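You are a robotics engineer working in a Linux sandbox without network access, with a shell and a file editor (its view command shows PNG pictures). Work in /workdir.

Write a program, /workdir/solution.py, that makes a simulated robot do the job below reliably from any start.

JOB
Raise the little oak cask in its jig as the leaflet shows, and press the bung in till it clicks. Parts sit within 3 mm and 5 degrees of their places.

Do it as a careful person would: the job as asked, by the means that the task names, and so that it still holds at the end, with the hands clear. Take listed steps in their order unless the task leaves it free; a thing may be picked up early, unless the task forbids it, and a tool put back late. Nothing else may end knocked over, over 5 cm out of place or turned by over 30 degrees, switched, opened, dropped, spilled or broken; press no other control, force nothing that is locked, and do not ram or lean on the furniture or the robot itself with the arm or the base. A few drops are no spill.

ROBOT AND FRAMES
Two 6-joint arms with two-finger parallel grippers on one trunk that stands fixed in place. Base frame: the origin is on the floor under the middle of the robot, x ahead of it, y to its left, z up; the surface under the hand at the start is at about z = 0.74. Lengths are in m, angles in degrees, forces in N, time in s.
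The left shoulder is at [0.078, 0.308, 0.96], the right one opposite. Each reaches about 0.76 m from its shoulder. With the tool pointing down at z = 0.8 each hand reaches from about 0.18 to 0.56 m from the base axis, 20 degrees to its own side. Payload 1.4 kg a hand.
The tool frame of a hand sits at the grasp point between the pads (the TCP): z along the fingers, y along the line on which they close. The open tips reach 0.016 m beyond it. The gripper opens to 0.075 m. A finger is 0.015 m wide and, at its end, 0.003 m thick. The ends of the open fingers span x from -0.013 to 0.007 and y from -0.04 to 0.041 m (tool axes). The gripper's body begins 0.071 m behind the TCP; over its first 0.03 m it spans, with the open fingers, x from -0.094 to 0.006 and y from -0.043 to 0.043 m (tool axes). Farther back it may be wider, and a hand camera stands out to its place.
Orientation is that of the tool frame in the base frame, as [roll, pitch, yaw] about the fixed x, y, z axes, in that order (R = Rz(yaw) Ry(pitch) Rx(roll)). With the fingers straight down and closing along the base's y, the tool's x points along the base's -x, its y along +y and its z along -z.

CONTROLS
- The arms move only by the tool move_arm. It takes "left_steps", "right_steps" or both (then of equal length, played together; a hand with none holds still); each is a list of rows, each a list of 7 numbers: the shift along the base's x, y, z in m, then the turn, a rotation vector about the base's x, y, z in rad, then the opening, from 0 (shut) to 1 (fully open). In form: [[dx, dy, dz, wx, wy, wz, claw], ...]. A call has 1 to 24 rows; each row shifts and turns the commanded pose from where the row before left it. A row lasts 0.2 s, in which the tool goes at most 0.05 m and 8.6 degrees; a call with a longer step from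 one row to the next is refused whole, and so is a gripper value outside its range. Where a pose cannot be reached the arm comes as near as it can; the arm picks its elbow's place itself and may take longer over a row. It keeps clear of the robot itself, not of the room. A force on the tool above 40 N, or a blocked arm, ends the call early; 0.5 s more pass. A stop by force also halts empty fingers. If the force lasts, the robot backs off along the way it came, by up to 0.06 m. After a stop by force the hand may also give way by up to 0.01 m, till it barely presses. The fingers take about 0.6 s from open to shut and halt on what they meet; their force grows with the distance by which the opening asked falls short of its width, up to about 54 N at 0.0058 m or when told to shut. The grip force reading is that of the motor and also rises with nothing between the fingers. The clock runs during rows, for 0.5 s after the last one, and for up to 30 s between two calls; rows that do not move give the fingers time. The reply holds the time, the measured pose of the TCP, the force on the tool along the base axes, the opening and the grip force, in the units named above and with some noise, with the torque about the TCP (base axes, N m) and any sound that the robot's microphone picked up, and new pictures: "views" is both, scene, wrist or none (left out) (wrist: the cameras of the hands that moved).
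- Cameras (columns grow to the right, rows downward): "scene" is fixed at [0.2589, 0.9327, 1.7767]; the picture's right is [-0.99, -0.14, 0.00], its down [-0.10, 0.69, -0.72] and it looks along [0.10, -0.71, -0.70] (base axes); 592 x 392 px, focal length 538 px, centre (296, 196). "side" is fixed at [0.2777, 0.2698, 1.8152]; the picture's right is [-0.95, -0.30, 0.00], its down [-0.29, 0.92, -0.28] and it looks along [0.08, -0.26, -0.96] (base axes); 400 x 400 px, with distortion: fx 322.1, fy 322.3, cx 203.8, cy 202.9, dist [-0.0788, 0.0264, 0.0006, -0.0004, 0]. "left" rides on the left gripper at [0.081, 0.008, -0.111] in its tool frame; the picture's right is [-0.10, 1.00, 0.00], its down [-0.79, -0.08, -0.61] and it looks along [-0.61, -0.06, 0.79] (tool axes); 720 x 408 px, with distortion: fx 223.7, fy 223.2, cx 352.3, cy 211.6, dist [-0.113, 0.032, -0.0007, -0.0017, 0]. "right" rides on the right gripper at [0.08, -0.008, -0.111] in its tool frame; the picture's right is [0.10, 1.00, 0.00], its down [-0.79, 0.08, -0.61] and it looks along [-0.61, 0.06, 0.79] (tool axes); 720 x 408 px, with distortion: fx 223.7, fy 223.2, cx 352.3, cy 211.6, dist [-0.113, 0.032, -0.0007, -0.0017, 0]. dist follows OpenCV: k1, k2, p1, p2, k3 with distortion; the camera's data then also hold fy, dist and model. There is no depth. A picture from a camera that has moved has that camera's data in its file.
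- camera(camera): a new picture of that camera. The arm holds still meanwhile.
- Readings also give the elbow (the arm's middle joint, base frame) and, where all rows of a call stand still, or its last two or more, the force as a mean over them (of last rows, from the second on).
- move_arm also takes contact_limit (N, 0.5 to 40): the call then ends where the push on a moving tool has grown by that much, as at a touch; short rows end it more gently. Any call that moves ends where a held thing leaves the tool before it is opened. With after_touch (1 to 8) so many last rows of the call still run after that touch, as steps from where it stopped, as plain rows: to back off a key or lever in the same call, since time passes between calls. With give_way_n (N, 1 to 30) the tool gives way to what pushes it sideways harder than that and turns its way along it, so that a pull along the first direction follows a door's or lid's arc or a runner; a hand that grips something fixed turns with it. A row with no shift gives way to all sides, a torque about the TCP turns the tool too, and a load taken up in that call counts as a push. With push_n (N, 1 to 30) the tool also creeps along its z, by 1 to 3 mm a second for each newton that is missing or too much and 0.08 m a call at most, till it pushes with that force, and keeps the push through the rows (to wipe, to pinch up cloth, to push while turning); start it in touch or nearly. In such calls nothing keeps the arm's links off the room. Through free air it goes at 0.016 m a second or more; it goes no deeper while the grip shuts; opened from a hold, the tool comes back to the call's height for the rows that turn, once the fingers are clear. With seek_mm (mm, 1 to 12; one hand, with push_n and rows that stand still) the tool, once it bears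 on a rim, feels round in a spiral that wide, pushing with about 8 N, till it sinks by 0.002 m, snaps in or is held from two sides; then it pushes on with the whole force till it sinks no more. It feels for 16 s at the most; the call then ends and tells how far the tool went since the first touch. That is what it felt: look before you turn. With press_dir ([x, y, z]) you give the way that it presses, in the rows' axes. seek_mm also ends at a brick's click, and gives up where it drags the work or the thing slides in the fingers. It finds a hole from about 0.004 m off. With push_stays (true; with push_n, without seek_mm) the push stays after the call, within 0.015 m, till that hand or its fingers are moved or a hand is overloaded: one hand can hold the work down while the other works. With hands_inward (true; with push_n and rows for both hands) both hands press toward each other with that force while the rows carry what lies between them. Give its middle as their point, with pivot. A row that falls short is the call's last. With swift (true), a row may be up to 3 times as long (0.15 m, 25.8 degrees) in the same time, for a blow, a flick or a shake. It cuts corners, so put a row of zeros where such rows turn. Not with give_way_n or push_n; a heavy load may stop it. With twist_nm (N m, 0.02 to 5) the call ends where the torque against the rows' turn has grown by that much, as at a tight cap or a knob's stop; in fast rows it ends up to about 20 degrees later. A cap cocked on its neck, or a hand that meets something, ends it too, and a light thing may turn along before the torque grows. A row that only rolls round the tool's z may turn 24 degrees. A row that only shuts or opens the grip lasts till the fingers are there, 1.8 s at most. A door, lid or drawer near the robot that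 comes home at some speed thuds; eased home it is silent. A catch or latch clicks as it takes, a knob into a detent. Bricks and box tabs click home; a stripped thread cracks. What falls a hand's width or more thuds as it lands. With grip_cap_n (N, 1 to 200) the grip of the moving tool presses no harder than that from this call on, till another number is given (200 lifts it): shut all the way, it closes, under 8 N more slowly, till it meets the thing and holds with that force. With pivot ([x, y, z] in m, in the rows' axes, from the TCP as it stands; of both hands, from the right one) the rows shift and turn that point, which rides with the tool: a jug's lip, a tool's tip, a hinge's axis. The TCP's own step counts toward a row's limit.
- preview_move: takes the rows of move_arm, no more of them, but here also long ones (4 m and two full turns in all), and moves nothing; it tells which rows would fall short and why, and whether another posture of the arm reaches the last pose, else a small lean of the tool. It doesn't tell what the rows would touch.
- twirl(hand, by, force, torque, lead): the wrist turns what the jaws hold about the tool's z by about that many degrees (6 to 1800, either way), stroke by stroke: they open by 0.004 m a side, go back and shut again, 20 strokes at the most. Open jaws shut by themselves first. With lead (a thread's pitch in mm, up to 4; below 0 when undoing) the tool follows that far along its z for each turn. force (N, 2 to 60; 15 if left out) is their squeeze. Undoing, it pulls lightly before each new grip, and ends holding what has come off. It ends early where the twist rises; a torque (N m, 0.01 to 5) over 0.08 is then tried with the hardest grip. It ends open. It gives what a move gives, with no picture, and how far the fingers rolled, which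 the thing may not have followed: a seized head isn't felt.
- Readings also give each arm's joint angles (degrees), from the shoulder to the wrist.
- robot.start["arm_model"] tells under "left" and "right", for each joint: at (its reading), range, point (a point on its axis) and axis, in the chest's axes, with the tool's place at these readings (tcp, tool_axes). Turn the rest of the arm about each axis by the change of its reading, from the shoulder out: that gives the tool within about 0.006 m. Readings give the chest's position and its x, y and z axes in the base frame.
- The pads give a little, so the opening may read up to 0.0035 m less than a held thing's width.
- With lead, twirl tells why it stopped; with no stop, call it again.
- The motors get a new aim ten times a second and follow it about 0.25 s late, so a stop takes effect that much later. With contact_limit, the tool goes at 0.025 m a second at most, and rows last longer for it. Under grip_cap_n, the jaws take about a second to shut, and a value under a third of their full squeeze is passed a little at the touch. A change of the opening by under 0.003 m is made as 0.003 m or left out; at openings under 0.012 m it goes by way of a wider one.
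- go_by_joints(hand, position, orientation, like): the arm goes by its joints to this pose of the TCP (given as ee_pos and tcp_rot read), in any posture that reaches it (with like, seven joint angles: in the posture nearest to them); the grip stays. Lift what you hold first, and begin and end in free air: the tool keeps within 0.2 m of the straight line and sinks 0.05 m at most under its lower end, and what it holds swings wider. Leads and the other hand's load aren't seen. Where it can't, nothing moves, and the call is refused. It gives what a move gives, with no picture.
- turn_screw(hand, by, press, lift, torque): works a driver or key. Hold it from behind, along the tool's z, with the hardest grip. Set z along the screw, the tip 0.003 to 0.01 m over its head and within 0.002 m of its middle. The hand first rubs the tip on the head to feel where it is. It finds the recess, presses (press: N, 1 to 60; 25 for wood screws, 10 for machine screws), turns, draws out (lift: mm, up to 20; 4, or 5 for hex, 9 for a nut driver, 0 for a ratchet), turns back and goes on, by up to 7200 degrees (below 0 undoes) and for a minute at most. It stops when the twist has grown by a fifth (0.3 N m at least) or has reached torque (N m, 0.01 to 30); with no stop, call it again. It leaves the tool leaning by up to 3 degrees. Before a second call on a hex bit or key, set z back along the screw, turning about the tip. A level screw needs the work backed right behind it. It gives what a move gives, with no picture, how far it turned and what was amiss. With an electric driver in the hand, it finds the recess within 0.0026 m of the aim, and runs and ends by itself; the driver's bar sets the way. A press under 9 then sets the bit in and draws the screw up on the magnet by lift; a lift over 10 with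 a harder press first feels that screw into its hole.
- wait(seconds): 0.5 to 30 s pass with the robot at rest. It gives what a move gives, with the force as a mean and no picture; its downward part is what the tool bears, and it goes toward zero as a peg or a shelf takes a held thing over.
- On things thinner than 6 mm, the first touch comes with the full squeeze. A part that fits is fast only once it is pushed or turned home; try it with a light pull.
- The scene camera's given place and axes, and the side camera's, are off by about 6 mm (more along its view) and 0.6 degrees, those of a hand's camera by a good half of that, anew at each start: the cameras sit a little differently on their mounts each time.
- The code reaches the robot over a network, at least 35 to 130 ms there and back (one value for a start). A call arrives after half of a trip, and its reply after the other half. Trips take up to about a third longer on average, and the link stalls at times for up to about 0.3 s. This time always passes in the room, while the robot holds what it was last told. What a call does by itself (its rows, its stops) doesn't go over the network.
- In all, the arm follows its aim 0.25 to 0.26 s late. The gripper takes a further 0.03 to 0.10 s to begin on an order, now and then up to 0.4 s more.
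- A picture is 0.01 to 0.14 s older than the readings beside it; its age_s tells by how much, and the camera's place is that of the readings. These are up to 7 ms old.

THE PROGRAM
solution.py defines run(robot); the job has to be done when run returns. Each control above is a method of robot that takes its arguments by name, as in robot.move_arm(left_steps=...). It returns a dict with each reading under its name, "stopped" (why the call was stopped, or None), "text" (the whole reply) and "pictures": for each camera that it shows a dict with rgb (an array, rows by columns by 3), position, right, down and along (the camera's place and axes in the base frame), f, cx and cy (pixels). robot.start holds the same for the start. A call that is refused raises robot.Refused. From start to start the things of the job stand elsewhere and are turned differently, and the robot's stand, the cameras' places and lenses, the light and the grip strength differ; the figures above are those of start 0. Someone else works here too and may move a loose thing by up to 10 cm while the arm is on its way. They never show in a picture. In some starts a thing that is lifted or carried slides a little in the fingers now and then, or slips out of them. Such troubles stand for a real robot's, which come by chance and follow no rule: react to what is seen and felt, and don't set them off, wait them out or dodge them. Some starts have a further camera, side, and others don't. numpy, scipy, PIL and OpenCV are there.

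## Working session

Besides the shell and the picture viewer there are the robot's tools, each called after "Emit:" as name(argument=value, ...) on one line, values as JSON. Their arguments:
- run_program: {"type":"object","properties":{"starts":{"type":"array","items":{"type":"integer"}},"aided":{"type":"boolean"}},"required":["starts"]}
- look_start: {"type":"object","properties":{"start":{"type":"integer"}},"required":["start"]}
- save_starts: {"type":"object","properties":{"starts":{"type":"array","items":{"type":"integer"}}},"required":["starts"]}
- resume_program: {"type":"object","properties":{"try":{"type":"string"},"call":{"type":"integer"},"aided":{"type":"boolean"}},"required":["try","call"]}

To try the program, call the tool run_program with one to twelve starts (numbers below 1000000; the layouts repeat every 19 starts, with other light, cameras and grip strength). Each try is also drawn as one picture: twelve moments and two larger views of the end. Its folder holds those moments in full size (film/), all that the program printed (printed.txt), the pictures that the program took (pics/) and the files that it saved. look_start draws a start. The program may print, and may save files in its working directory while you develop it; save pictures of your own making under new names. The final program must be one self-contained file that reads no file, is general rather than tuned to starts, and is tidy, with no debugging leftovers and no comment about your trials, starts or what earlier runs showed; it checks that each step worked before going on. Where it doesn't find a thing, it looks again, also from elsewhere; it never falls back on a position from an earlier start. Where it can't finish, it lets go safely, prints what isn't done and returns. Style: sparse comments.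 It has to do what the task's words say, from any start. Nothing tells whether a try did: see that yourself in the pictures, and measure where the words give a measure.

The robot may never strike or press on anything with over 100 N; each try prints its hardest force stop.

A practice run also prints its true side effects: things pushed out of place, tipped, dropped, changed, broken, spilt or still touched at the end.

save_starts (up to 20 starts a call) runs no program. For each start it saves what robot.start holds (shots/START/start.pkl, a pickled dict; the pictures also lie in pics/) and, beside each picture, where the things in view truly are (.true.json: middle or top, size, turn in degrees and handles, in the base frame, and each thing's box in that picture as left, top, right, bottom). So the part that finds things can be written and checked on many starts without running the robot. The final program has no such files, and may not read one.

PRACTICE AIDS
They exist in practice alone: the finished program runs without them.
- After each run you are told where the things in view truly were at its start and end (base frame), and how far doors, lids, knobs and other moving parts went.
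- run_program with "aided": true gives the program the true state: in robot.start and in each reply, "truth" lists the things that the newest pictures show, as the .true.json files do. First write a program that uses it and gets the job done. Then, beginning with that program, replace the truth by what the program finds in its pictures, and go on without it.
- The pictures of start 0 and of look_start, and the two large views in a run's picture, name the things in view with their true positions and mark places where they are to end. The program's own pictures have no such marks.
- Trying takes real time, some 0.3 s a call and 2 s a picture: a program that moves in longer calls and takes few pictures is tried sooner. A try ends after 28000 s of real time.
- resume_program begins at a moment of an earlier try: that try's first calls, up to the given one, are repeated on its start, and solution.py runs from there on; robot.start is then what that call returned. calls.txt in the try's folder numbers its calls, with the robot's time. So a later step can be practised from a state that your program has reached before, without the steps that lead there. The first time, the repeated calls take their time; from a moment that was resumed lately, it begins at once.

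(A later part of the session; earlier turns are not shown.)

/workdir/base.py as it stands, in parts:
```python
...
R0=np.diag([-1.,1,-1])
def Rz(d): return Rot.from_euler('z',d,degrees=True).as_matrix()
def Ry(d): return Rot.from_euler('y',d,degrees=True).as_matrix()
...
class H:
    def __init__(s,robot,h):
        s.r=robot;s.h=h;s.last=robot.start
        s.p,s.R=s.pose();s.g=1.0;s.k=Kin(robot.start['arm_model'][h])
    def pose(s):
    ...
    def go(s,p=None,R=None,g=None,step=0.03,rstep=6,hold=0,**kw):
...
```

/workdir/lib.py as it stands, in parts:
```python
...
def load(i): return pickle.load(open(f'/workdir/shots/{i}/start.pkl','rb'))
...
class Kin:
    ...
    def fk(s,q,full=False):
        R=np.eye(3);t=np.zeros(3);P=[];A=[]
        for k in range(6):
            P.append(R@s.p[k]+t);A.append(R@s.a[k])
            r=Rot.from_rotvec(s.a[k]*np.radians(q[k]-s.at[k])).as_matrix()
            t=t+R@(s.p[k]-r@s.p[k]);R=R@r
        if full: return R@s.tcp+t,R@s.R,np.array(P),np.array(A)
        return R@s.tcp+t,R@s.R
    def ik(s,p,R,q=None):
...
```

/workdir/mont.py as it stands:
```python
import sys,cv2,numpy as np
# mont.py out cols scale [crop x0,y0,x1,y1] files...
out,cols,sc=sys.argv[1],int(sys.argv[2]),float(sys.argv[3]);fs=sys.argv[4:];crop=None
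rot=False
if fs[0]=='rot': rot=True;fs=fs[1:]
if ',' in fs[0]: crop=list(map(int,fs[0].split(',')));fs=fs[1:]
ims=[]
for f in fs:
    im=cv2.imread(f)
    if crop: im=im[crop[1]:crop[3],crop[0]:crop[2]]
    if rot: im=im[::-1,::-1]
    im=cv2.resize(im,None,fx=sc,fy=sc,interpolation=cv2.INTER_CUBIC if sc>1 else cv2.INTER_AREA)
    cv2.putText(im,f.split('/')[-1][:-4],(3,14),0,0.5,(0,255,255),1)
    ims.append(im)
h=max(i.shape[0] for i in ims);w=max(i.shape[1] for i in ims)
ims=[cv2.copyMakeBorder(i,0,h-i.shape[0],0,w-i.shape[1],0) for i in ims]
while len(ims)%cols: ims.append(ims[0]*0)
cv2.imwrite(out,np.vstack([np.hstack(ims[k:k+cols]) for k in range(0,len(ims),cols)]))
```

View /workdir/v/a.png

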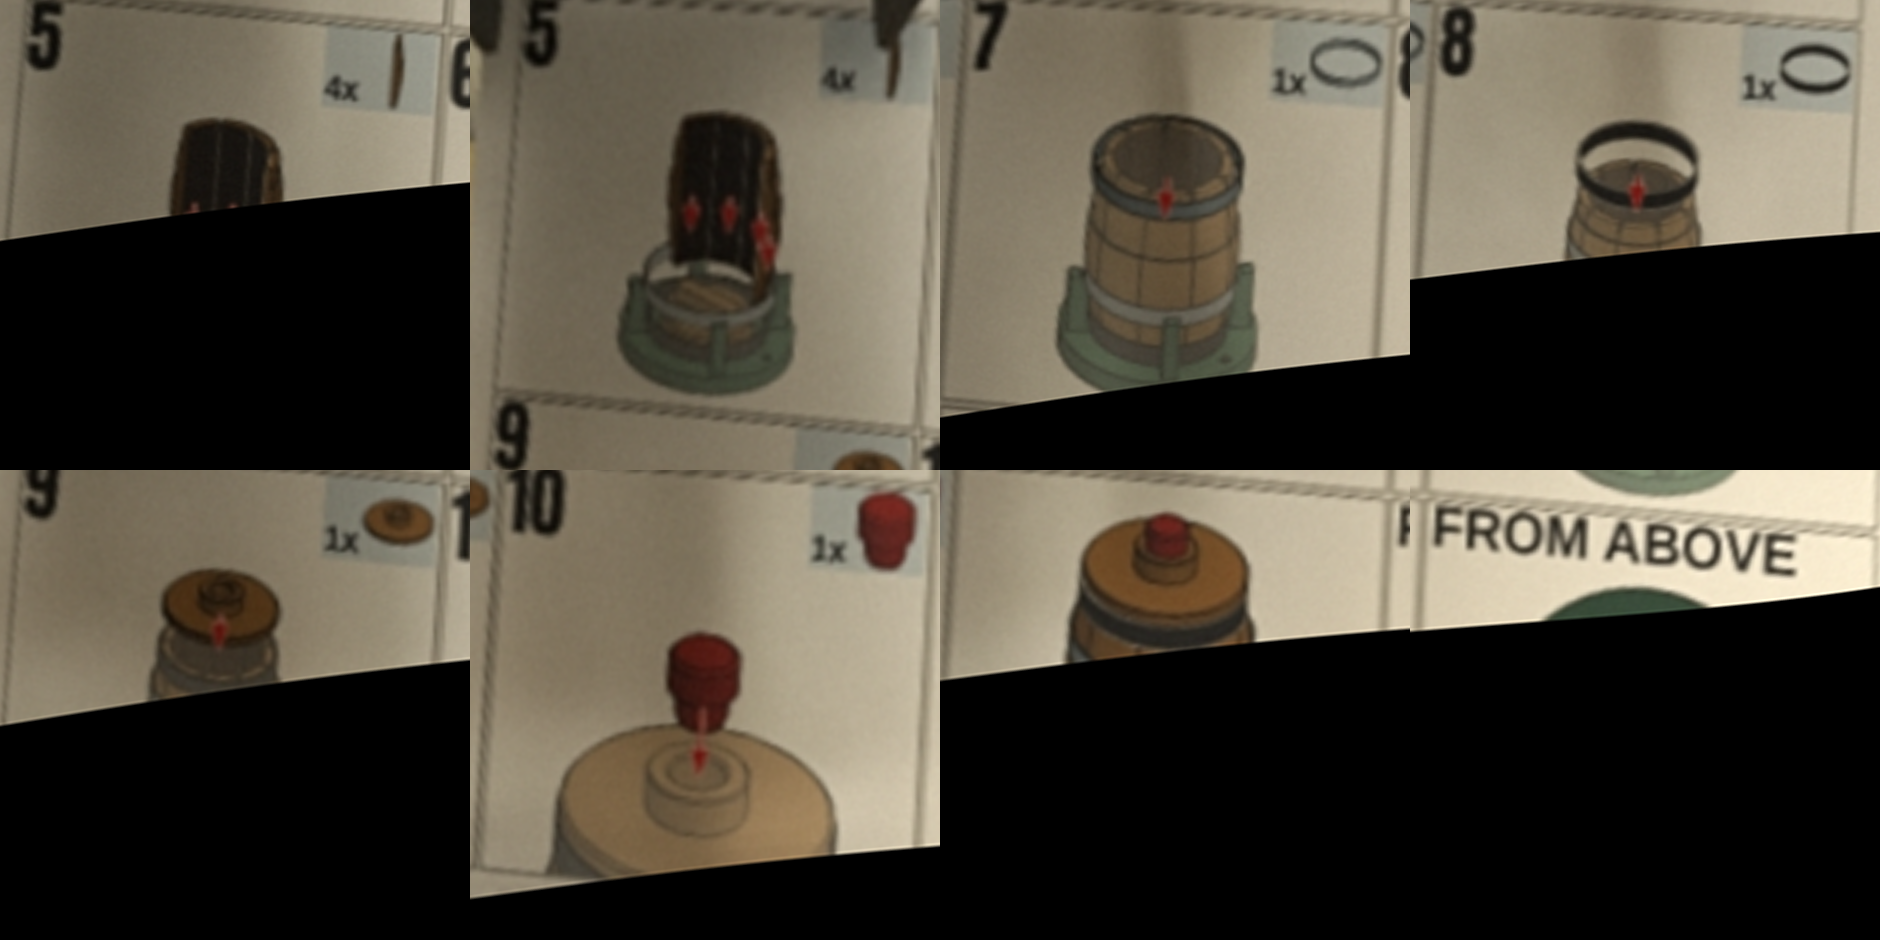

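View /workdir/v/b.png

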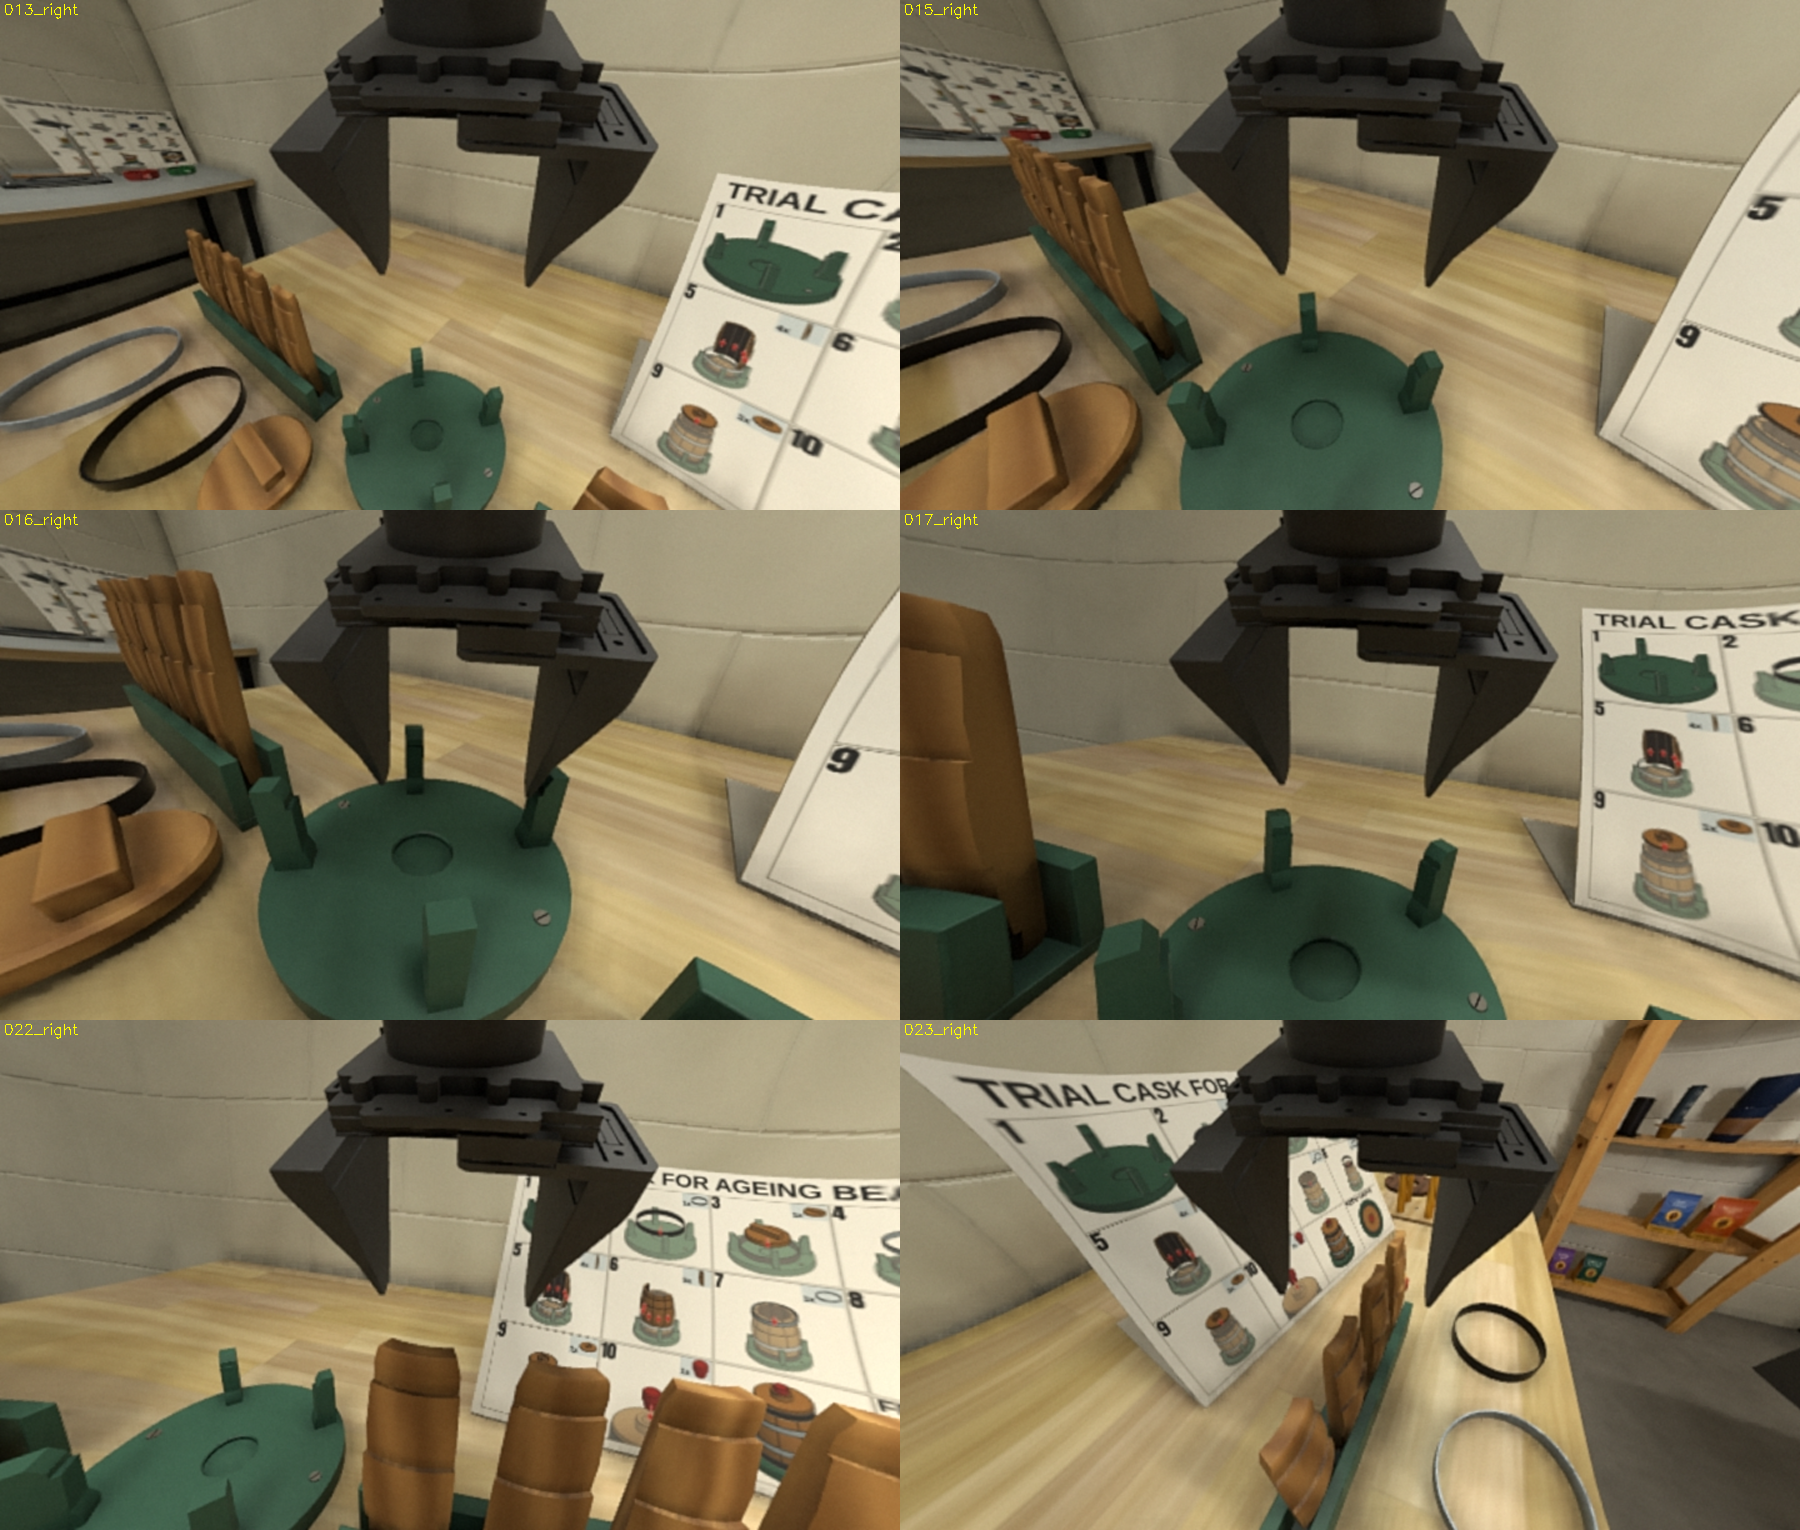

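```bash
cd /workdir; P=runs/004_start7/pics; python3 mont.py v/b.png 2 1.25 rot $P/025_right.png $P/026_right.png $P/028_right.png $P/030_right.png $P/033_right.png $P/034_right.png
```

```text
(no output)
```

View /workdir/v/b.png

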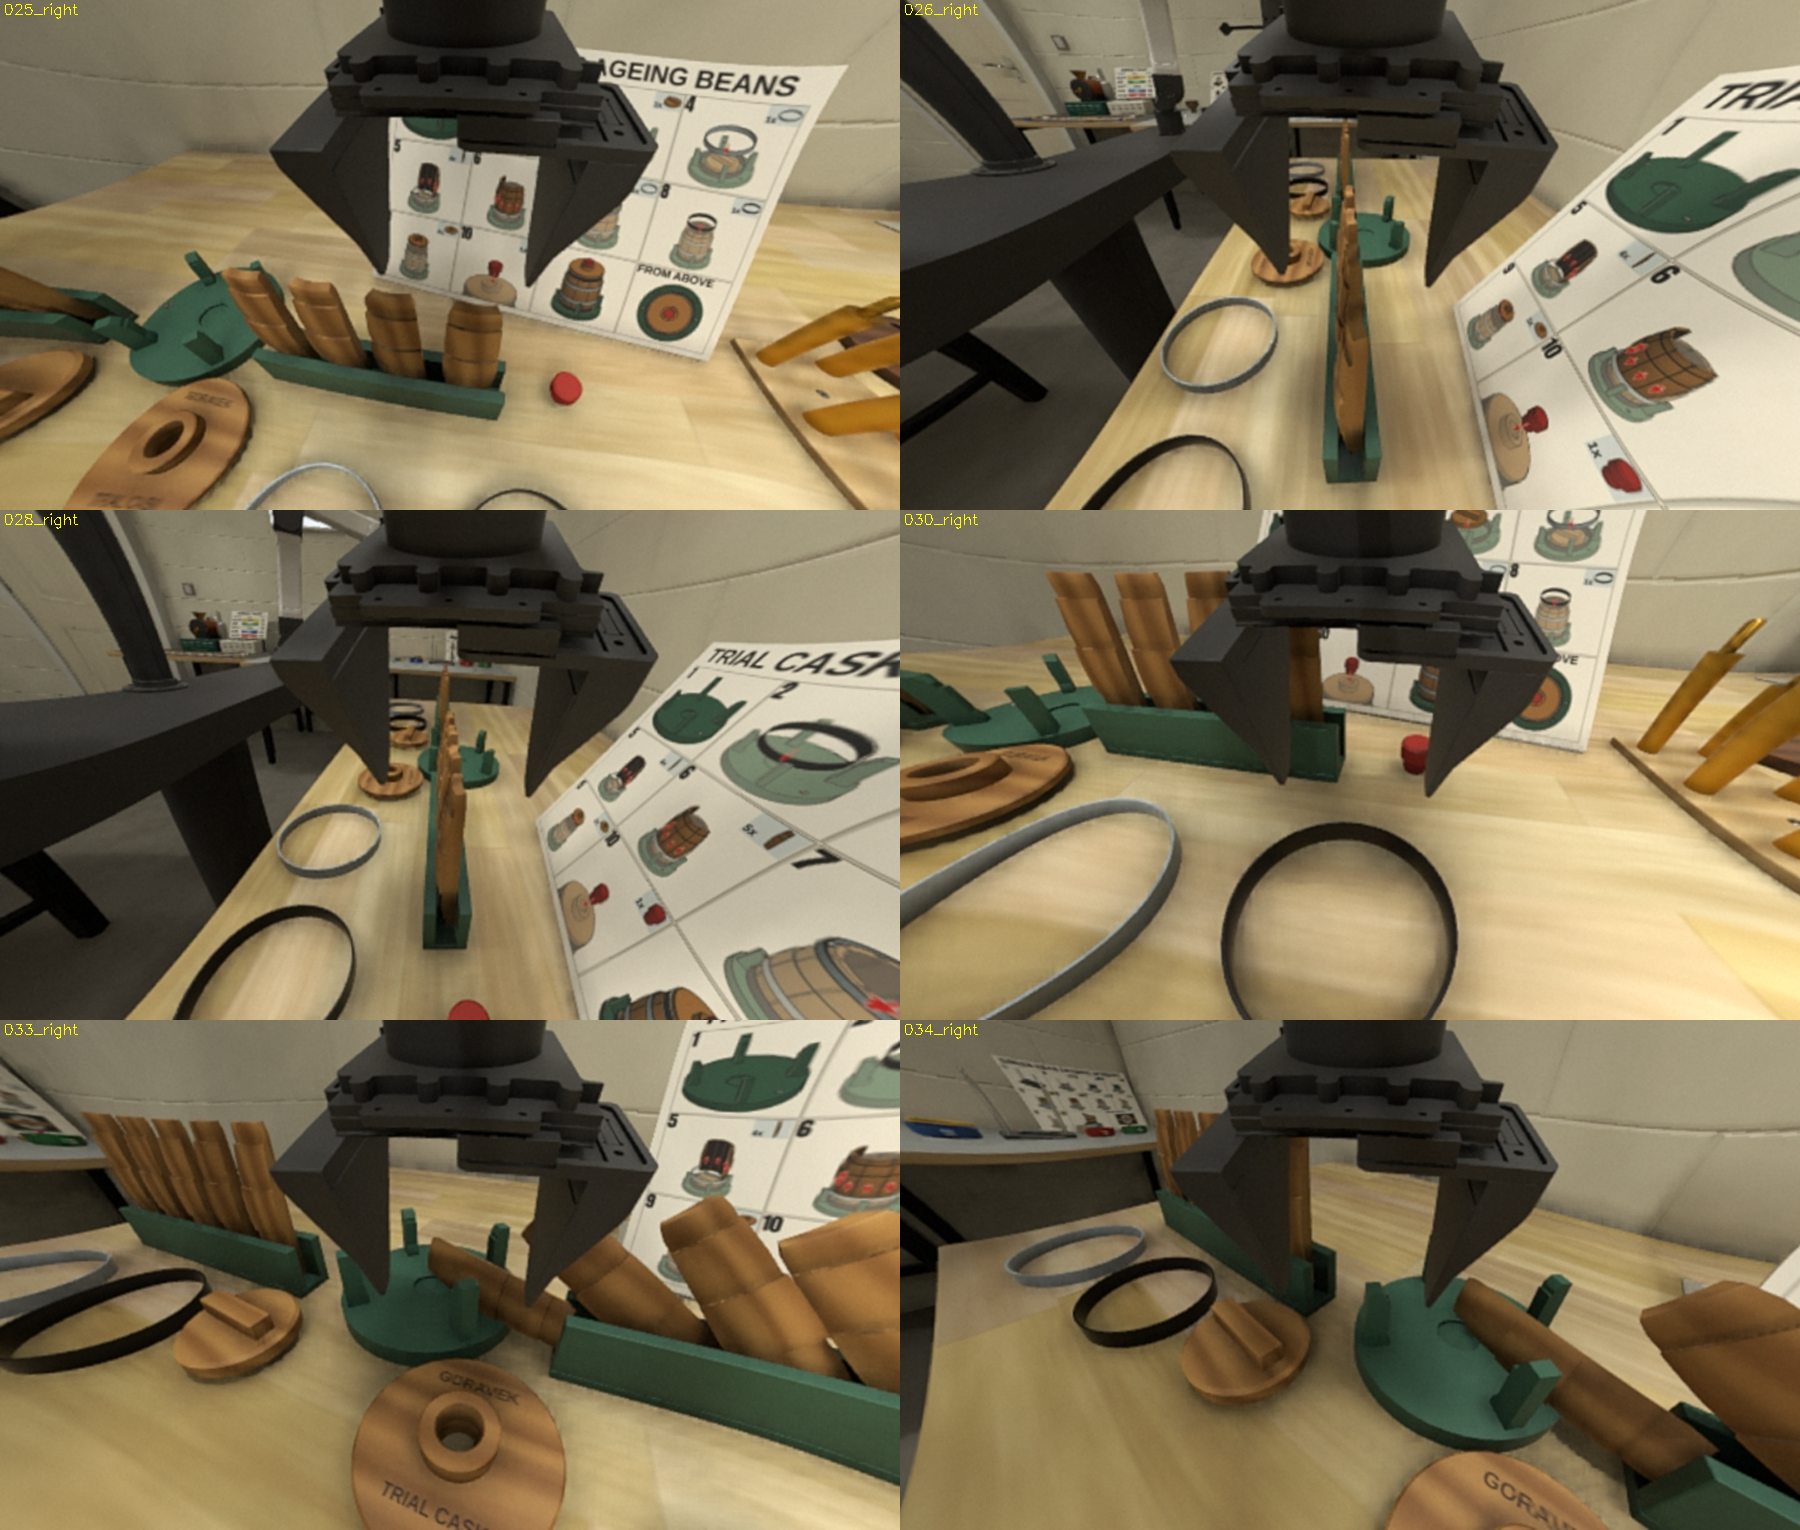

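```bash
cd /workdir; cat > t1.py <<'E'
from lib import *
import re
np.set_printoptions(precision=2,suppress=True,linewidth=200,sign=' ')
s=load(7);k=Kin(s['arm_model']['right'])
prev=None
for l in open('runs/004_start7/printed.txt'):
    if not l.startswith('right t'): continue
    v=[np.array(x.replace(',',' ').split(),float) for x in re.findall(r'\[([^\]]*)\]',l)]
    cmd,err,rot,F,q=v;q=q[k.i]
    x,R=k.fk(q)
    Rc=Rot.from_rotvec(np.radians(rot)).as_matrix().T@R
    qc,e=k.ik(cmd,Rc,q)
    print(np.round((x-cmd)*1000-err,1),'q-qc',q-qc,'dq',None if prev is None else np.round(qc-prev).astype(int))
    prev=qc
E
python3 t1.py
```

```text
[ 0.2  0.2  0. ] q-qc [ 0.04  1.28  0.6   2.35 -1.47 -0.8 ] dq None
[-0.2 -0.   0.8] q-qc [ 0.19 -0.9   0.42 -1.21  0.83  0.74] dq [-18  51 -51 -23 -11 -14]
[ 0.1 -0.6  0. ] q-qc [ 0.22 -1.49  1.06 -1.99  1.51  0.99] dq [-11   5 -10   5 -10  -5]
[ 0.2  0.5 -0.7] q-qc [ 0.26 -2.29  2.51 -1.88  1.57  1.2 ] dq [-11   3   4   0  -8  -7]
[ 0.1 -0.  -0.6] q-qc [-0.35  1.4   0.01  0.58 -1.6  -1.11] dq [ 10 -13  25 -13   9   6]
[-0.1  0.2  0.4] q-qc [-0.15  1.78 -0.44  0.75 -1.43 -1.02] dq [11 -2  4 -3  9  6]
[-0.  -0.2 -0.3] q-qc [-0.17 -1.93  1.34 -2.64 -1.38 -1.  ] dq [11  5 -9  5  9  6]
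[ 0.1 -0.5 -0.3] q-qc [ 0.12 -3.2   5.09 -4.14  0.7  -0.74] dq [  0  15 -27  27  -3   2]
[-0.3 -0.2 -0.6] q-qc [ 0.22  1.41  0.8   0.35  1.24  1.11] dq [-11 -10  20 -11  -7  -8]
[ 0.  -0.1 -0.1] q-qc [ 0.16 -2.21  1.28 -2.22  1.27  1.1 ] dq [-11   4  -7   4  -7  -8]
[-0.1 -0.3 -0.1] q-qc [-0.25 -1.28  0.93 -1.83 -0.89 -0.85] dq [ 44 -17  14  18   8  12]
[-0.2 -0.5  0.2] q-qc [-0.43 -1.27  1.11 -0.02  0.57  0.78] dq [  1  22 -15  -7  -2  -3]
[ 0.3 -0.4 -0. ] q-qc [-0.05 -0.76 -2.54  9.84  0.69  0.94] dq [  0  -9  34 -35   0  -1]
[-0.2 -0.2 -0.6] q-qc [-0.45  1.6  -0.74  0.59 -2.22 -1.86] dq [ 4 -9  7 -3 20 22]
[ 0.5 -0.4  0.6] q-qc [-0.47  1.17  1.43 -2.57 -0.95 -0.46] dq [ 0 -3 -8 11  0  0]
[-0.2  0.   0.3] q-qc [ 0.39 -0.13 -1.33 -2.46  1.2  -1.35] dq [ -6  12 -31  42  -4  19]
[-0.4  0.   0. ] q-qc [ 0.36  2.09 -1.23  1.07  1.71  3.  ] dq [-11 -13  22  -6 -14 -29]
[ 0.1 -0.4  0.5] q-qc [-0.59  2.14 -1.62  3.78 -1.25  0.61] dq [  1 -18  39 -50   7  -2]
[-0.   0.2 -0. ] q-qc [ 0.46 -1.07  0.89 -1.78  1.09 -1.83] dq [-10  17 -35  61   4  74]
[-0.1  0.2 -0. ] q-qc [ 0.59 -1.27  1.09 -1.11  1.04  1.88] dq [-11   1  -4  -6 -16 -91]
[ 0.2  0.3  0.3] q-qc [ 0.74  0.32  0.35 -1.    1.21  2.89] dq [ -2  -1   4   6 -19 -82]
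[ 0.3  0.3 -0.2] q-qc [ 0.36 -1.44  1.21 -2.15  2.53  2.57] dq [-10   4  -6   7 -10 -11]
[-0.1 -0.1 -0.3] q-qc [-0.23  1.7  -0.41 -0.39 -1.05 -1.45] dq [  5 -16  23 -21  27  86]
[ 0.1  0.3  0.3] q-qc [ 0.4  -0.78 -0.74  3.23  0.93  0.97] dq [ -4   0  32 -42  -4  -4]
[-0.1 -0.  -0.1] q-qc [-0.54  1.57 -0.66  0.69 -1.39 -1.78] dq [25 -5  8 -4  8 23]
[-0.1 -0.6 -0.3] q-qc [-0.17 -0.88  0.32 -1.63 -1.16 -0.76] dq [ 21  12 -25  14   4  10]
[ 0.1 -0.1 -0.1] q-qc [-0.11 -1.14  0.62 -1.41  0.7   1.57] dq [ 10  11 -20   8  -3 -10]
[-0.3 -0.1 -0.3] q-qc [ 0.34  1.02 -0.73 -1.64 -0.94 -1.51] dq [ -5 -29   9  23   8  23]
```

```bash
cd /workdir; cat >> base.py <<'E'
LOG=[]
def logged(robot):
    for name in ['move_arm','wait','camera']:
        def wrap(f,name=name):
            def g(**k):
                r=f(**k);LOG.append((name,k,r));return r
            return g
        setattr(robot,name,wrap(getattr(robot,name)))
def dump(robot,extra=None):
    pickle.dump((robot.start,LOG,extra),open('log.pkl','wb'))
E
cat base.py > solution.py; cat >> solution.py <<'E'
def run(robot):
    logged(robot);T=[]
    try:
        for h,yaw,pos in [('right',25,[0.53,-0.05,0.96]),('left',-35,[0.50,-0.02,0.97])]:
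            r=H(robot,h)
            r.go(r.p+[0,0,0.03])
            r.go(pos,Rz(yaw)@Ry(-30)@R0,hold=3)
            q0,e=r.k.ik(r.p,r.R,np.array(r.last[h+'_joint angles'])[r.k.i])
            sg=np.array([1,1,-1,1,1,1.])
            def to(d,hold=0):
                q=q0+sg*d;p,R=r.k.fk(q);r.go(p,R,hold=hold);T.append((h,q,r.last))
            for d in list(np.arange(0,2.6,0.3))+list(np.arange(2.1,-2.8,-0.3))+list(np.arange(-2.4,2.0,0.3)): to(d)
            for d in [-3,3,-3,0]:
                to(d)
                for w in [0.5,0.5,2]:
                    r.last=robot.wait(seconds=w);T.append((h,T[-1][1],r.last))
            for y,l,p in ([(25,50,[0.58,-0.03,0.84]),(25,40,[0.55,-0.04,0.83]),(25,40,[0.55,-0.04,0.92]),(25,20,[0.55,-0.04,0.88]),(60,30,[0.56,-0.04,0.93]),(-10,30,[0.56,-0.04,0.93])] if h=='right' else
                  [(-30,40,[0.55,-0.06,0.94]),(-25,50,[0.58,-0.07,0.85]),(-25,50,[0.54,-0.05,0.84]),(-25,40,[0.55,-0.06,0.94]),(-70,30,[0.55,-0.06,0.94])]):
                r.go(p,Rz(y)@Ry(-l)@R0,hold=3,views='wrist')
            r.go([0.33,0.2 if h=='left' else -0.3,1.0],Ry(-10)@R0,hold=3,views='wrist')
    finally: dump(robot,T)
E
```

```text
(no output)
```

Emit:
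run_program(starts=[5,7], aided=true)

```text
start 5: the program ran to its end; ended at 154 s after 128 calls; force stops 0; side effects: none; picture: runs/005_start5/film.png
truly, at the start (base frame, m): small hoop middle [0.415, 0.14, 0.748], turned -97.0 degrees; large hoop middle [0.408, -0.242, 0.747], turned -90.0 degrees; large hoop middle [0.381, 0.295, 0.747], turned -98.0 degrees; small hoop middle [0.376, -0.389, 0.748], turned -92.0 degrees; cask bottom middle [0.393, 0.021, 0.757], turned -87.0 degrees; oak stave middle [0.508, 0.092, 0.818], turned -90.0 degrees; oak stave middle [0.508, 0.148, 0.818], turned -90.0 degrees; oak stave middle [0.508, 0.204, 0.818], turned -90.0 degrees; oak stave middle [0.508, 0.26, 0.818], turned -90.0 degrees; oak stave middle [0.508, 0.316, 0.818], turned -90.0 degrees; oak stave middle [0.508, -0.192, 0.818], turned -90.0 degrees; oak stave middle [0.508, -0.248, 0.818], turned -90.0 degrees; oak stave middle [0.508, -0.304, 0.818], turned -90.0 degrees; oak stave middle [0.508, -0.36, 0.818], turned -90.0 degrees; cask head middle [0.369, -0.108, 0.754], turned -90.0 degrees; bung middle [0.481, -0.413, 0.754], turned -107.0 degrees
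truly, at the end (base frame, m): small hoop middle [0.415, 0.14, 0.748], turned -97.0 degrees; large hoop middle [0.408, -0.242, 0.747], turned -90.0 degrees; large hoop middle [0.381, 0.295, 0.747], turned -98.0 degrees; small hoop middle [0.376, -0.389, 0.748], turned -92.0 degrees; cask bottom middle [0.393, 0.021, 0.757], turned -87.0 degrees; oak stave middle [0.508, 0.092, 0.818], turned -90.0 degrees; oak stave middle [0.508, 0.148, 0.818], turned -90.0 degrees; oak stave middle [0.508, 0.204, 0.818], turned -90.0 degrees; oak stave middle [0.508, 0.26, 0.818], turned -90.0 degrees; oak stave middle [0.508, 0.316, 0.818], turned -90.0 degrees; oak stave middle [0.508, -0.192, 0.818], turned -90.0 degrees; oak stave middle [0.508, -0.248, 0.818], turned -90.0 degrees; oak stave middle [0.508, -0.304, 0.818], turned -90.0 degrees; oak stave middle [0.508, -0.36, 0.818], turned -90.0 degrees; cask head middle [0.369, -0.108, 0.754], turned -90.0 degrees; bung middle [0.481, -0.413, 0.754], turned -107.0 degrees
65] F [-3.3, 2.8, -1.6] w 0.075 [35.5, 47.9, 0.0, 40.8, 60.6, 89.4, 0.2]
left t 114.3 cmd [ 0.4985 -0.0216  0.9685] err [1.2411 1.308  4.6641] [-0.82 -0.51 -0.86] F [-2.8, 2.0, -0.9] w 0.075 [36.0, 47.9, 0.0, 40.9, 60.6, 89.9, 0.4]
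left t 115.2 cmd [ 0.4969 -0.0232  0.9671] err [1.7925 2.0045 5.9238] [-1.17 -0.51 -0.37] F [-2.2, 2.4, -1.2] w 0.075 [36.2, 47.9, 0.0, 40.9, 60.7, 90.2, 1.0]
left t 116.1 cmd [ 0.4953 -0.0248  0.9656] err [0.7547 2.1889 6.9795] [-1.13 -0.52 -0.48] F [-5.3, 3.9, -2.3] w 0.075 [36.5, 48.0, 0.0, 40.7, 61.2, 90.5, 1.3]
left t 116.9 cmd [ 0.4938 -0.0264  0.9642] err [0.6275 2.7614 7.5311] [-1.01 -0.59 -0.53] F [-5.5, 4.8, -3.2] w 0.075 [36.8, 48.2, 0.0, 40.3, 61.6, 90.8, 1.5]
left t 117.8 cmd [ 0.4922 -0.0279  0.9627] err [0.2107 2.1216 7.1785] [-0.91 -0.51 -0.54] F [-6.2, 5.9, -3.7] w 0.075 [37.2, 48.6, 0.0, 40.0, 61.9, 91.2, 1.8]
left t 118.6 cmd [ 0.4906 -0.0295  0.9613] err [0.9042 2.5697 7.9217] [-1.13 -0.59 -0.65] F [-4.1, 3.6, -1.9] w 0.075 [37.4, 48.6, 0.0, 40.1, 61.9, 91.3, 2.0]
left t 119.8 cmd [ 0.5148 -0.0033  0.9848] err [ -0.7746   4.2779 -13.6493] [1.46 1.62 1.51] F [5.1, -2.6, 1.7] w 0.075 [33.0, 47.0, 0.0, 43.1, 59.1, 88.7, -1.0]
left t 125.8 cmd [ 0.4841 -0.0355  0.9555] err [ 0.7786 -3.5615  9.3521] [-1.93 -1.   -1.87] F [-5.5, 3.2, -2.9] w 0.075 [39.0, 50.0, 0.0, 38.4, 62.6, 91.9, 2.6]
left t 131.9 cmd [ 0.5148 -0.0033  0.9848] err [ -2.2746   4.6779 -16.4493] [2.19 2.08 1.92] F [5.7, -1.9, 3.0] w 0.075 [33.2, 47.5, 0.0, 42.4, 59.9, 89.2, -0.7]
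left t 137.7 cmd [ 0.5  -0.02  0.97] err [0.5005 1.1996 3.8004] [-0.87 -0.48 -1.35] F [-4.3, 2.8, -2.1] w 0.075 [35.7, 47.3, 0.0, 41.9, 59.9, 89.3, -0.3]
left t 144.5 cmd [ 0.55 -0.06  0.94] err [-4.5  6.5  5.7] [ 0.39  0.82 -0.56] F [-6.0, 3.8, -2.8] w 0.075 [36.8, 54.9, 0.0, 37.8, 48.3, 93.9, 4.9]
left t 146.6 cmd [ 0.58 -0.07  0.85] err [ 3.   0.4 16.4] [-0.84 -0.6  -0.62] F [1.2, -0.3, 2.6] w 0.075 [36.9, 55.6, 0.0, 61.1, 12.9, 98.5, 7.6]
left t 148.3 cmd [ 0.54 -0.05  0.84] err [ -1.9   3.4 -12. ] [ 0.89  1.57 -0.55] F [3.5, -2.5, -1.4] w 0.075 [37.9, 48.5, 0.0, 81.9, 2.0, 99.2, 8.2]
left t 150.4 cmd [ 0.55 -0.06  0.94] err [1.8 2.7 9.4] [-0.14 -1.37 -0.01] F [-3.9, 4.2, -0.9] w 0.075 [37.7, 55.6, 0.0, 36.7, 47.1, 98.7, 9.3]
UNREACH [ 0.55 -0.06  0.94] [ 33.8347  72.3548   4.1341  76.978   72.8877 -32.0286] 0.04209090120552505
left t 154.1 cmd [0.33 0.2  1.  ] err [ 5.8 -0.4 -1. ] [ 0.1  -0.5   0.32] F [2.6, -1.2, 0.8] w 0.075 [19.2, 4.7, 0.0, 94.5, 71.0, 93.6, 19.2]

start 7: the program ran to its end; ended at 153 s after 128 calls; force stops 0; side effects: none; picture: runs/005_start7/film.png
truly, at the start (base frame, m): small hoop middle [0.416, 0.178, 0.748], turned -89.0 degrees; large hoop middle [0.373, -0.261, 0.747], turned -90.0 degrees; large hoop middle [0.395, 0.323, 0.747], turned -90.0 degrees; small hoop middle [0.385, -0.417, 0.748], turned -70.0 degrees; cask bottom middle [0.437, 0.06, 0.757], turned -94.0 degrees; oak stave middle [0.508, 0.092, 0.818], turned -90.0 degrees; oak stave middle [0.508, 0.148, 0.818], turned -90.0 degrees; oak stave middle [0.508, 0.204, 0.818], turned -90.0 degrees; oak stave middle [0.508, 0.26, 0.818], turned -90.0 degrees; oak stave middle [0.508, 0.316, 0.818], turned -90.0 degrees; oak stave middle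 [0.508, -0.192, 0.818], turned -90.0 degrees; oak stave middle [0.508, -0.248, 0.818], turned -90.0 degrees; oak stave middle [0.508, -0.304, 0.818], turned -90.0 degrees; oak stave middle [0.508, -0.36, 0.818], turned -90.0 degrees; cask head middle [0.424, -0.12, 0.754], turned -90.0 degrees; bung middle [0.523, -0.454, 0.754], turned -72.0 degrees
truly, at the end (base frame, m): small hoop middle [0.416, 0.178, 0.748], turned -89.0 degrees; large hoop middle [0.373, -0.261, 0.747], turned -90.0 degrees; large hoop middle [0.395, 0.323, 0.747], turned -90.0 degrees; small hoop middle [0.385, -0.417, 0.748], turned -70.0 degrees; cask bottom middle [0.437, 0.06, 0.757], turned -94.0 degrees; oak stave middle [0.508, 0.092, 0.818], turned -90.0 degrees; oak stave middle [0.508, 0.148, 0.818], turned -90.0 degrees; oak stave middle [0.508, 0.204, 0.818], turned -90.0 degrees; oak stave middle [0.508, 0.26, 0.818], turned -90.0 degrees; oak stave middle [0.508, 0.316, 0.818], turned -90.0 degrees; oak stave middle [0.508, -0.192, 0.818], turned -90.0 degrees; oak stave middle [0.508, -0.248, 0.818], turned -90.0 degrees; oak stave middle [0.508, -0.304, 0.818], turned -90.0 degrees; oak stave middle [0.508, -0.36, 0.818], turned -90.0 degrees; cask head middle [0.424, -0.12, 0.754], turned -90.0 degrees; bung middle [0.523, -0.454, 0.754], turned -72.0 degrees
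 4.3, -3.1] w 0.075 [35.5, 47.8, 0.0, 40.9, 60.6, 89.5, 0.0]
left t 113.5 cmd [ 0.4985 -0.0216  0.9685] err [0.7441 1.7051 5.3666] [-0.82 -0.51 -0.46] F [-4.8, 3.7, -2.4] w 0.075 [36.0, 47.8, 0.0, 40.8, 60.8, 90.1, 0.7]
left t 114.3 cmd [ 0.4969 -0.0232  0.9671] err [1.3954 3.501  8.8268] [-0.83 -0.62 -0.57] F [-5.3, 4.5, -2.7] w 0.075 [36.1, 47.9, 0.0, 40.2, 61.5, 90.3, 0.7]
left t 115.2 cmd [ 0.4953 -0.0248  0.9656] err [ 0.7575  3.4849 10.2829] [-1.04 -0.7  -0.68] F [-1.5, 2.3, -0.5] w 0.075 [36.4, 47.7, 0.0, 40.4, 61.5, 90.5, 0.9]
left t 116.0 cmd [ 0.4938 -0.0264  0.9642] err [ 1.0301  3.3567 11.6348] [-1.17 -0.96 -0.79] F [-3.2, 2.3, -1.1] w 0.075 [36.8, 47.8, 0.0, 40.4, 61.6, 90.8, 1.2]
left t 116.9 cmd [ 0.4922 -0.0279  0.9627] err [0.4133 2.2164 7.1827] [-0.76 -0.75 -0.6 ] F [-6.0, 5.7, -3.1] w 0.075 [37.3, 48.6, 0.0, 40.0, 61.9, 91.5, 1.7]
left t 117.7 cmd [ 0.4906 -0.0295  0.9613] err [0.9067 3.3638 8.0263] [-0.84 -0.79 -0.55] F [-0.5, 1.8, 0.1] w 0.075 [37.5, 48.5, 0.0, 40.2, 61.9, 91.8, 2.0]
left t 118.8 cmd [ 0.5148 -0.0033  0.9849] err [ -3.5705   4.1813 -15.4518] [2.06 2.17 1.51] F [6.6, -4.0, 2.8] w 0.075 [33.3, 47.4, 0.0, 42.4, 60.1, 88.9, -0.9]
left t 124.8 cmd [ 0.4841 -0.0355  0.9555] err [-1.4194 -1.3698  8.1583] [-1.32 -0.44 -1.67] F [-5.7, 4.8, -3.6] w 0.075 [39.0, 50.0, 0.0, 38.6, 63.2, 92.1, 2.7]
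left t 130.7 cmd [ 0.5148 -0.0033  0.9849] err [ -2.0705   5.5813 -16.3518] [2.25 2.16 1.92] F [7.1, -3.3, 1.9] w 0.075 [33.1, 47.6, 0.0, 42.3, 60.1, 89.2, -0.7]
left t 136.4 cmd [ 0.5  -0.02  0.97] err [ 1.1036 -0.5027  8.9024] [-1.41 -1.08 -1.31] F [-6.2, 4.1, -2.8] w 0.075 [35.8, 47.1, 0.0, 41.3, 59.9, 89.3, -0.1]
left t 143.2 cmd [ 0.55 -0.06  0.94] err [-2.6  7.5  5.4] [ 0.44  0.9  -0.66] F [-5.1, 4.6, -1.9] w 0.075 [36.6, 55.7, 0.0, 36.3, 49.1, 93.7, 4.7]
left t 145.3 cmd [ 0.58 -0.07  0.85] err [ 2.4  2.2 18.7] [-0.66 -0.8  -0.71] F [0.3, -0.2, 1.7] w 0.075 [36.9, 54.9, 0.0, 61.9, 12.7, 98.5, 7.3]
left t 146.9 cmd [ 0.54 -0.05  0.84] err [ -2.5   5.9 -11.6] [ 1.03  1.39 -0.72] F [4.3, -2.9, -0.6] w 0.075 [37.8, 48.0, 0.0, 82.8, 1.6, 99.2, 7.9]
left t 149.0 cmd [ 0.55 -0.06  0.94] err [-0.5  4.2  4.4] [ 0.18 -0.86 -0.05] F [-1.3, 0.8, -0.4] w 0.075 [37.7, 55.0, 0.0, 38.5, 46.5, 98.6, 9.3]
UNREACH [ 0.55 -0.06  0.94] [ 33.8306  71.5584   5.7508  76.1606  72.8859 -32.0383] 0.042541723697219924
left t 152.7 cmd [0.33 0.2  1.  ] err [ 5.6  0.6 -2.4] [ 0.39 -0.6   0.17] F [3.2, -1.4, 1.5] w 0.075 [19.2, 4.6, 0.0, 94.8, 70.7, 93.8, 19.0]
```

```bash
cd /workdir; ls runs/005_start5; cat > plot.py <<'E'
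import numpy as np,cv2
COL=[(200,0,0),(0,0,220),(0,150,0),(0,140,200),(160,0,160),(90,90,90)]
def panel(series,title='',w=600,h=260,ylim=None,line=True):
    im=np.full((h,w,3),255,np.uint8)
    xs=np.concatenate([np.asarray(s[0],float) for s in series]);ys=np.concatenate([np.asarray(s[1],float) for s in series])
    x0,x1=xs.min(),xs.max()+1e-9;y0,y1=ylim or (ys.min(),ys.max()+1e-9)
    f=lambda x,y:(int(45+(x-x0)/(x1-x0)*(w-55)),int(h-20-(np.clip(y,y0,y1)-y0)/(y1-y0)*(h-35)))
    for y in np.linspace(y0,y1,5): cv2.line(im,f(x0,y),f(x1,y),(225,225,225));cv2.putText(im,f'{y:.3g}',(0,f(x0,y)[1]+4),0,.38,(0,0,0))
    for x in np.linspace(x0,x1,6): cv2.line(im,f(x,y0),f(x,y1),(225,225,225));cv2.putText(im,f'{x:.3g}',(f(x,y0)[0]-14,h-5),0,.38,(0,0,0))
    for k,s in enumerate(series):
        P=[f(x,y) for x,y in zip(s[0],s[1])]
        if line:
            for a,b in zip(P,P[1:]): cv2.line(im,a,b,COL[k%6],1,16)
        for a in P: cv2.circle(im,a,2,COL[k%6],-1)
    cv2.putText(im,title,(50,12),0,.45,(0,0,0));return im
def grid(ims,cols,out='v/a.png'):
    while len(ims)%cols: ims.append(ims[0]*0)
    cv2.imwrite(out,np.vstack([np.hstack(ims[k:k+cols]) for k in range(0,len(ims),cols)]))
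E
cat > t1.py <<'E'
from lib import *
from plot import *
np.set_printoptions(precision=2,suppress=True,linewidth=200,sign=' ')
S=[[] for j in range(6)]
for run in ['005_start5','005_start7']:
    st,L,T=pickle.load(open(f'runs/{run}/log.pkl','rb'))
    for h in ['right','left']:
        k=Kin(st['arm_model'][h]);t=[x for x in T if x[0]==h]
        qc=np.array([x[1] for x in t]);q=np.array([x[2][h+'_joint angles'] for x in t])[:,k.i]
        if h=='right':
          for j in range(6): S[j].append((np.arange(len(q)),q[:,j]-qc[0,j]))
          if run=='005_start7':
            for j in range(6): S[j].append((np.arange(len(q)),qc[:,j]-qc[0,j]))
        tau=[]
        for x,qq in zip(t,q):
            p,R,P,A=k.fk(qq,True);J=np.vstack([np.cross(A,p-P).T,A.T]);tau.append(J.T@np.r_[x[2][h+'_ft_force'],x[2][h+'_wrist_torque']])
        tau=np.array(tau);e=np.radians(q-qc)
        for j in range(6):
            c=np.polyfit(e[:,j],tau[:,j],1);print(run,h,j+1,c,np.std(tau[:,j]-np.polyval(c,e[:,j])).round(3),'band',np.degrees(e[:,j]).min().round(2),np.degrees(e[:,j]).max().round(2))
grid([panel(S[j],f'J{j+1}',w=800,h=300) for j in range(6)],2)
E
python3 t1.py
```

```text
calls.txt
film
film.png
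log.pkl
pics
printed.txt
solution.py
005_start5 right 1 [ 23.44   0.01] 0.305 band -0.49 0.41
005_start5 right 2 [-31.18   0.2 ] 0.566 band -1.89 2.21
005_start5 right 3 [86.18 -0.1 ] 0.886 band -1.51 2.39
005_start5 right 4 [-76.44   0.33] 0.753 band -1.94 1.66
005_start5 right 5 [-1.95 -0.01] 0.093 band -1.15 1.45
005_start5 right 6 [ 4.67  0.  ] 0.034 band -1.05 1.25
005_start5 left 1 [ 16.02   0.01] 0.272 band -0.62 0.38
005_start5 left 2 [-29.82   0.11] 0.559 band -2.03 1.77
005_start5 left 3 [72.81 -0.72] 0.866 band -0.79 2.21
005_start5 left 4 [-68.69   0.01] 0.709 band -1.88 1.42
005_start5 left 5 [ 1.5   0.02] 0.084 band -1.66 1.64
005_start5 left 6 [ 3.39 -0.01] 0.038 band -1.38 1.32
005_start7 right 1 [18.85 -0.1 ] 0.277 band -0.59 0.51
005_start7 right 2 [-29.42   0.06] 0.451 band -2.31 1.99
005_start7 right 3 [63.89 -0.39] 0.844 band -1.38 2.42
005_start7 right 4 [-58.47   0.15] 0.683 band -2.34 2.06
005_start7 right 5 [-1.03  0.03] 0.084 band -1.74 1.76
005_start7 right 6 [ 4.32 -0.02] 0.04 band -1.45 1.45
005_start7 left 1 [13.32 -0.03] 0.252 band -0.62 0.48
005_start7 left 2 [-24.18  -0.04] 0.649 band -2.23 2.17
005_start7 left 3 [58.24 -0.55] 1.098 band -1.17 2.33
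005_start7 left 4 [-59.75   0.07] 0.888 band -1.6 1.6
005_start7 left 5 [ 0.6   0.01] 0.082 band -1.46 1.64
005_start7 left 6 [ 3.63 -0.01] 0.032 band -1.27 1.33
```

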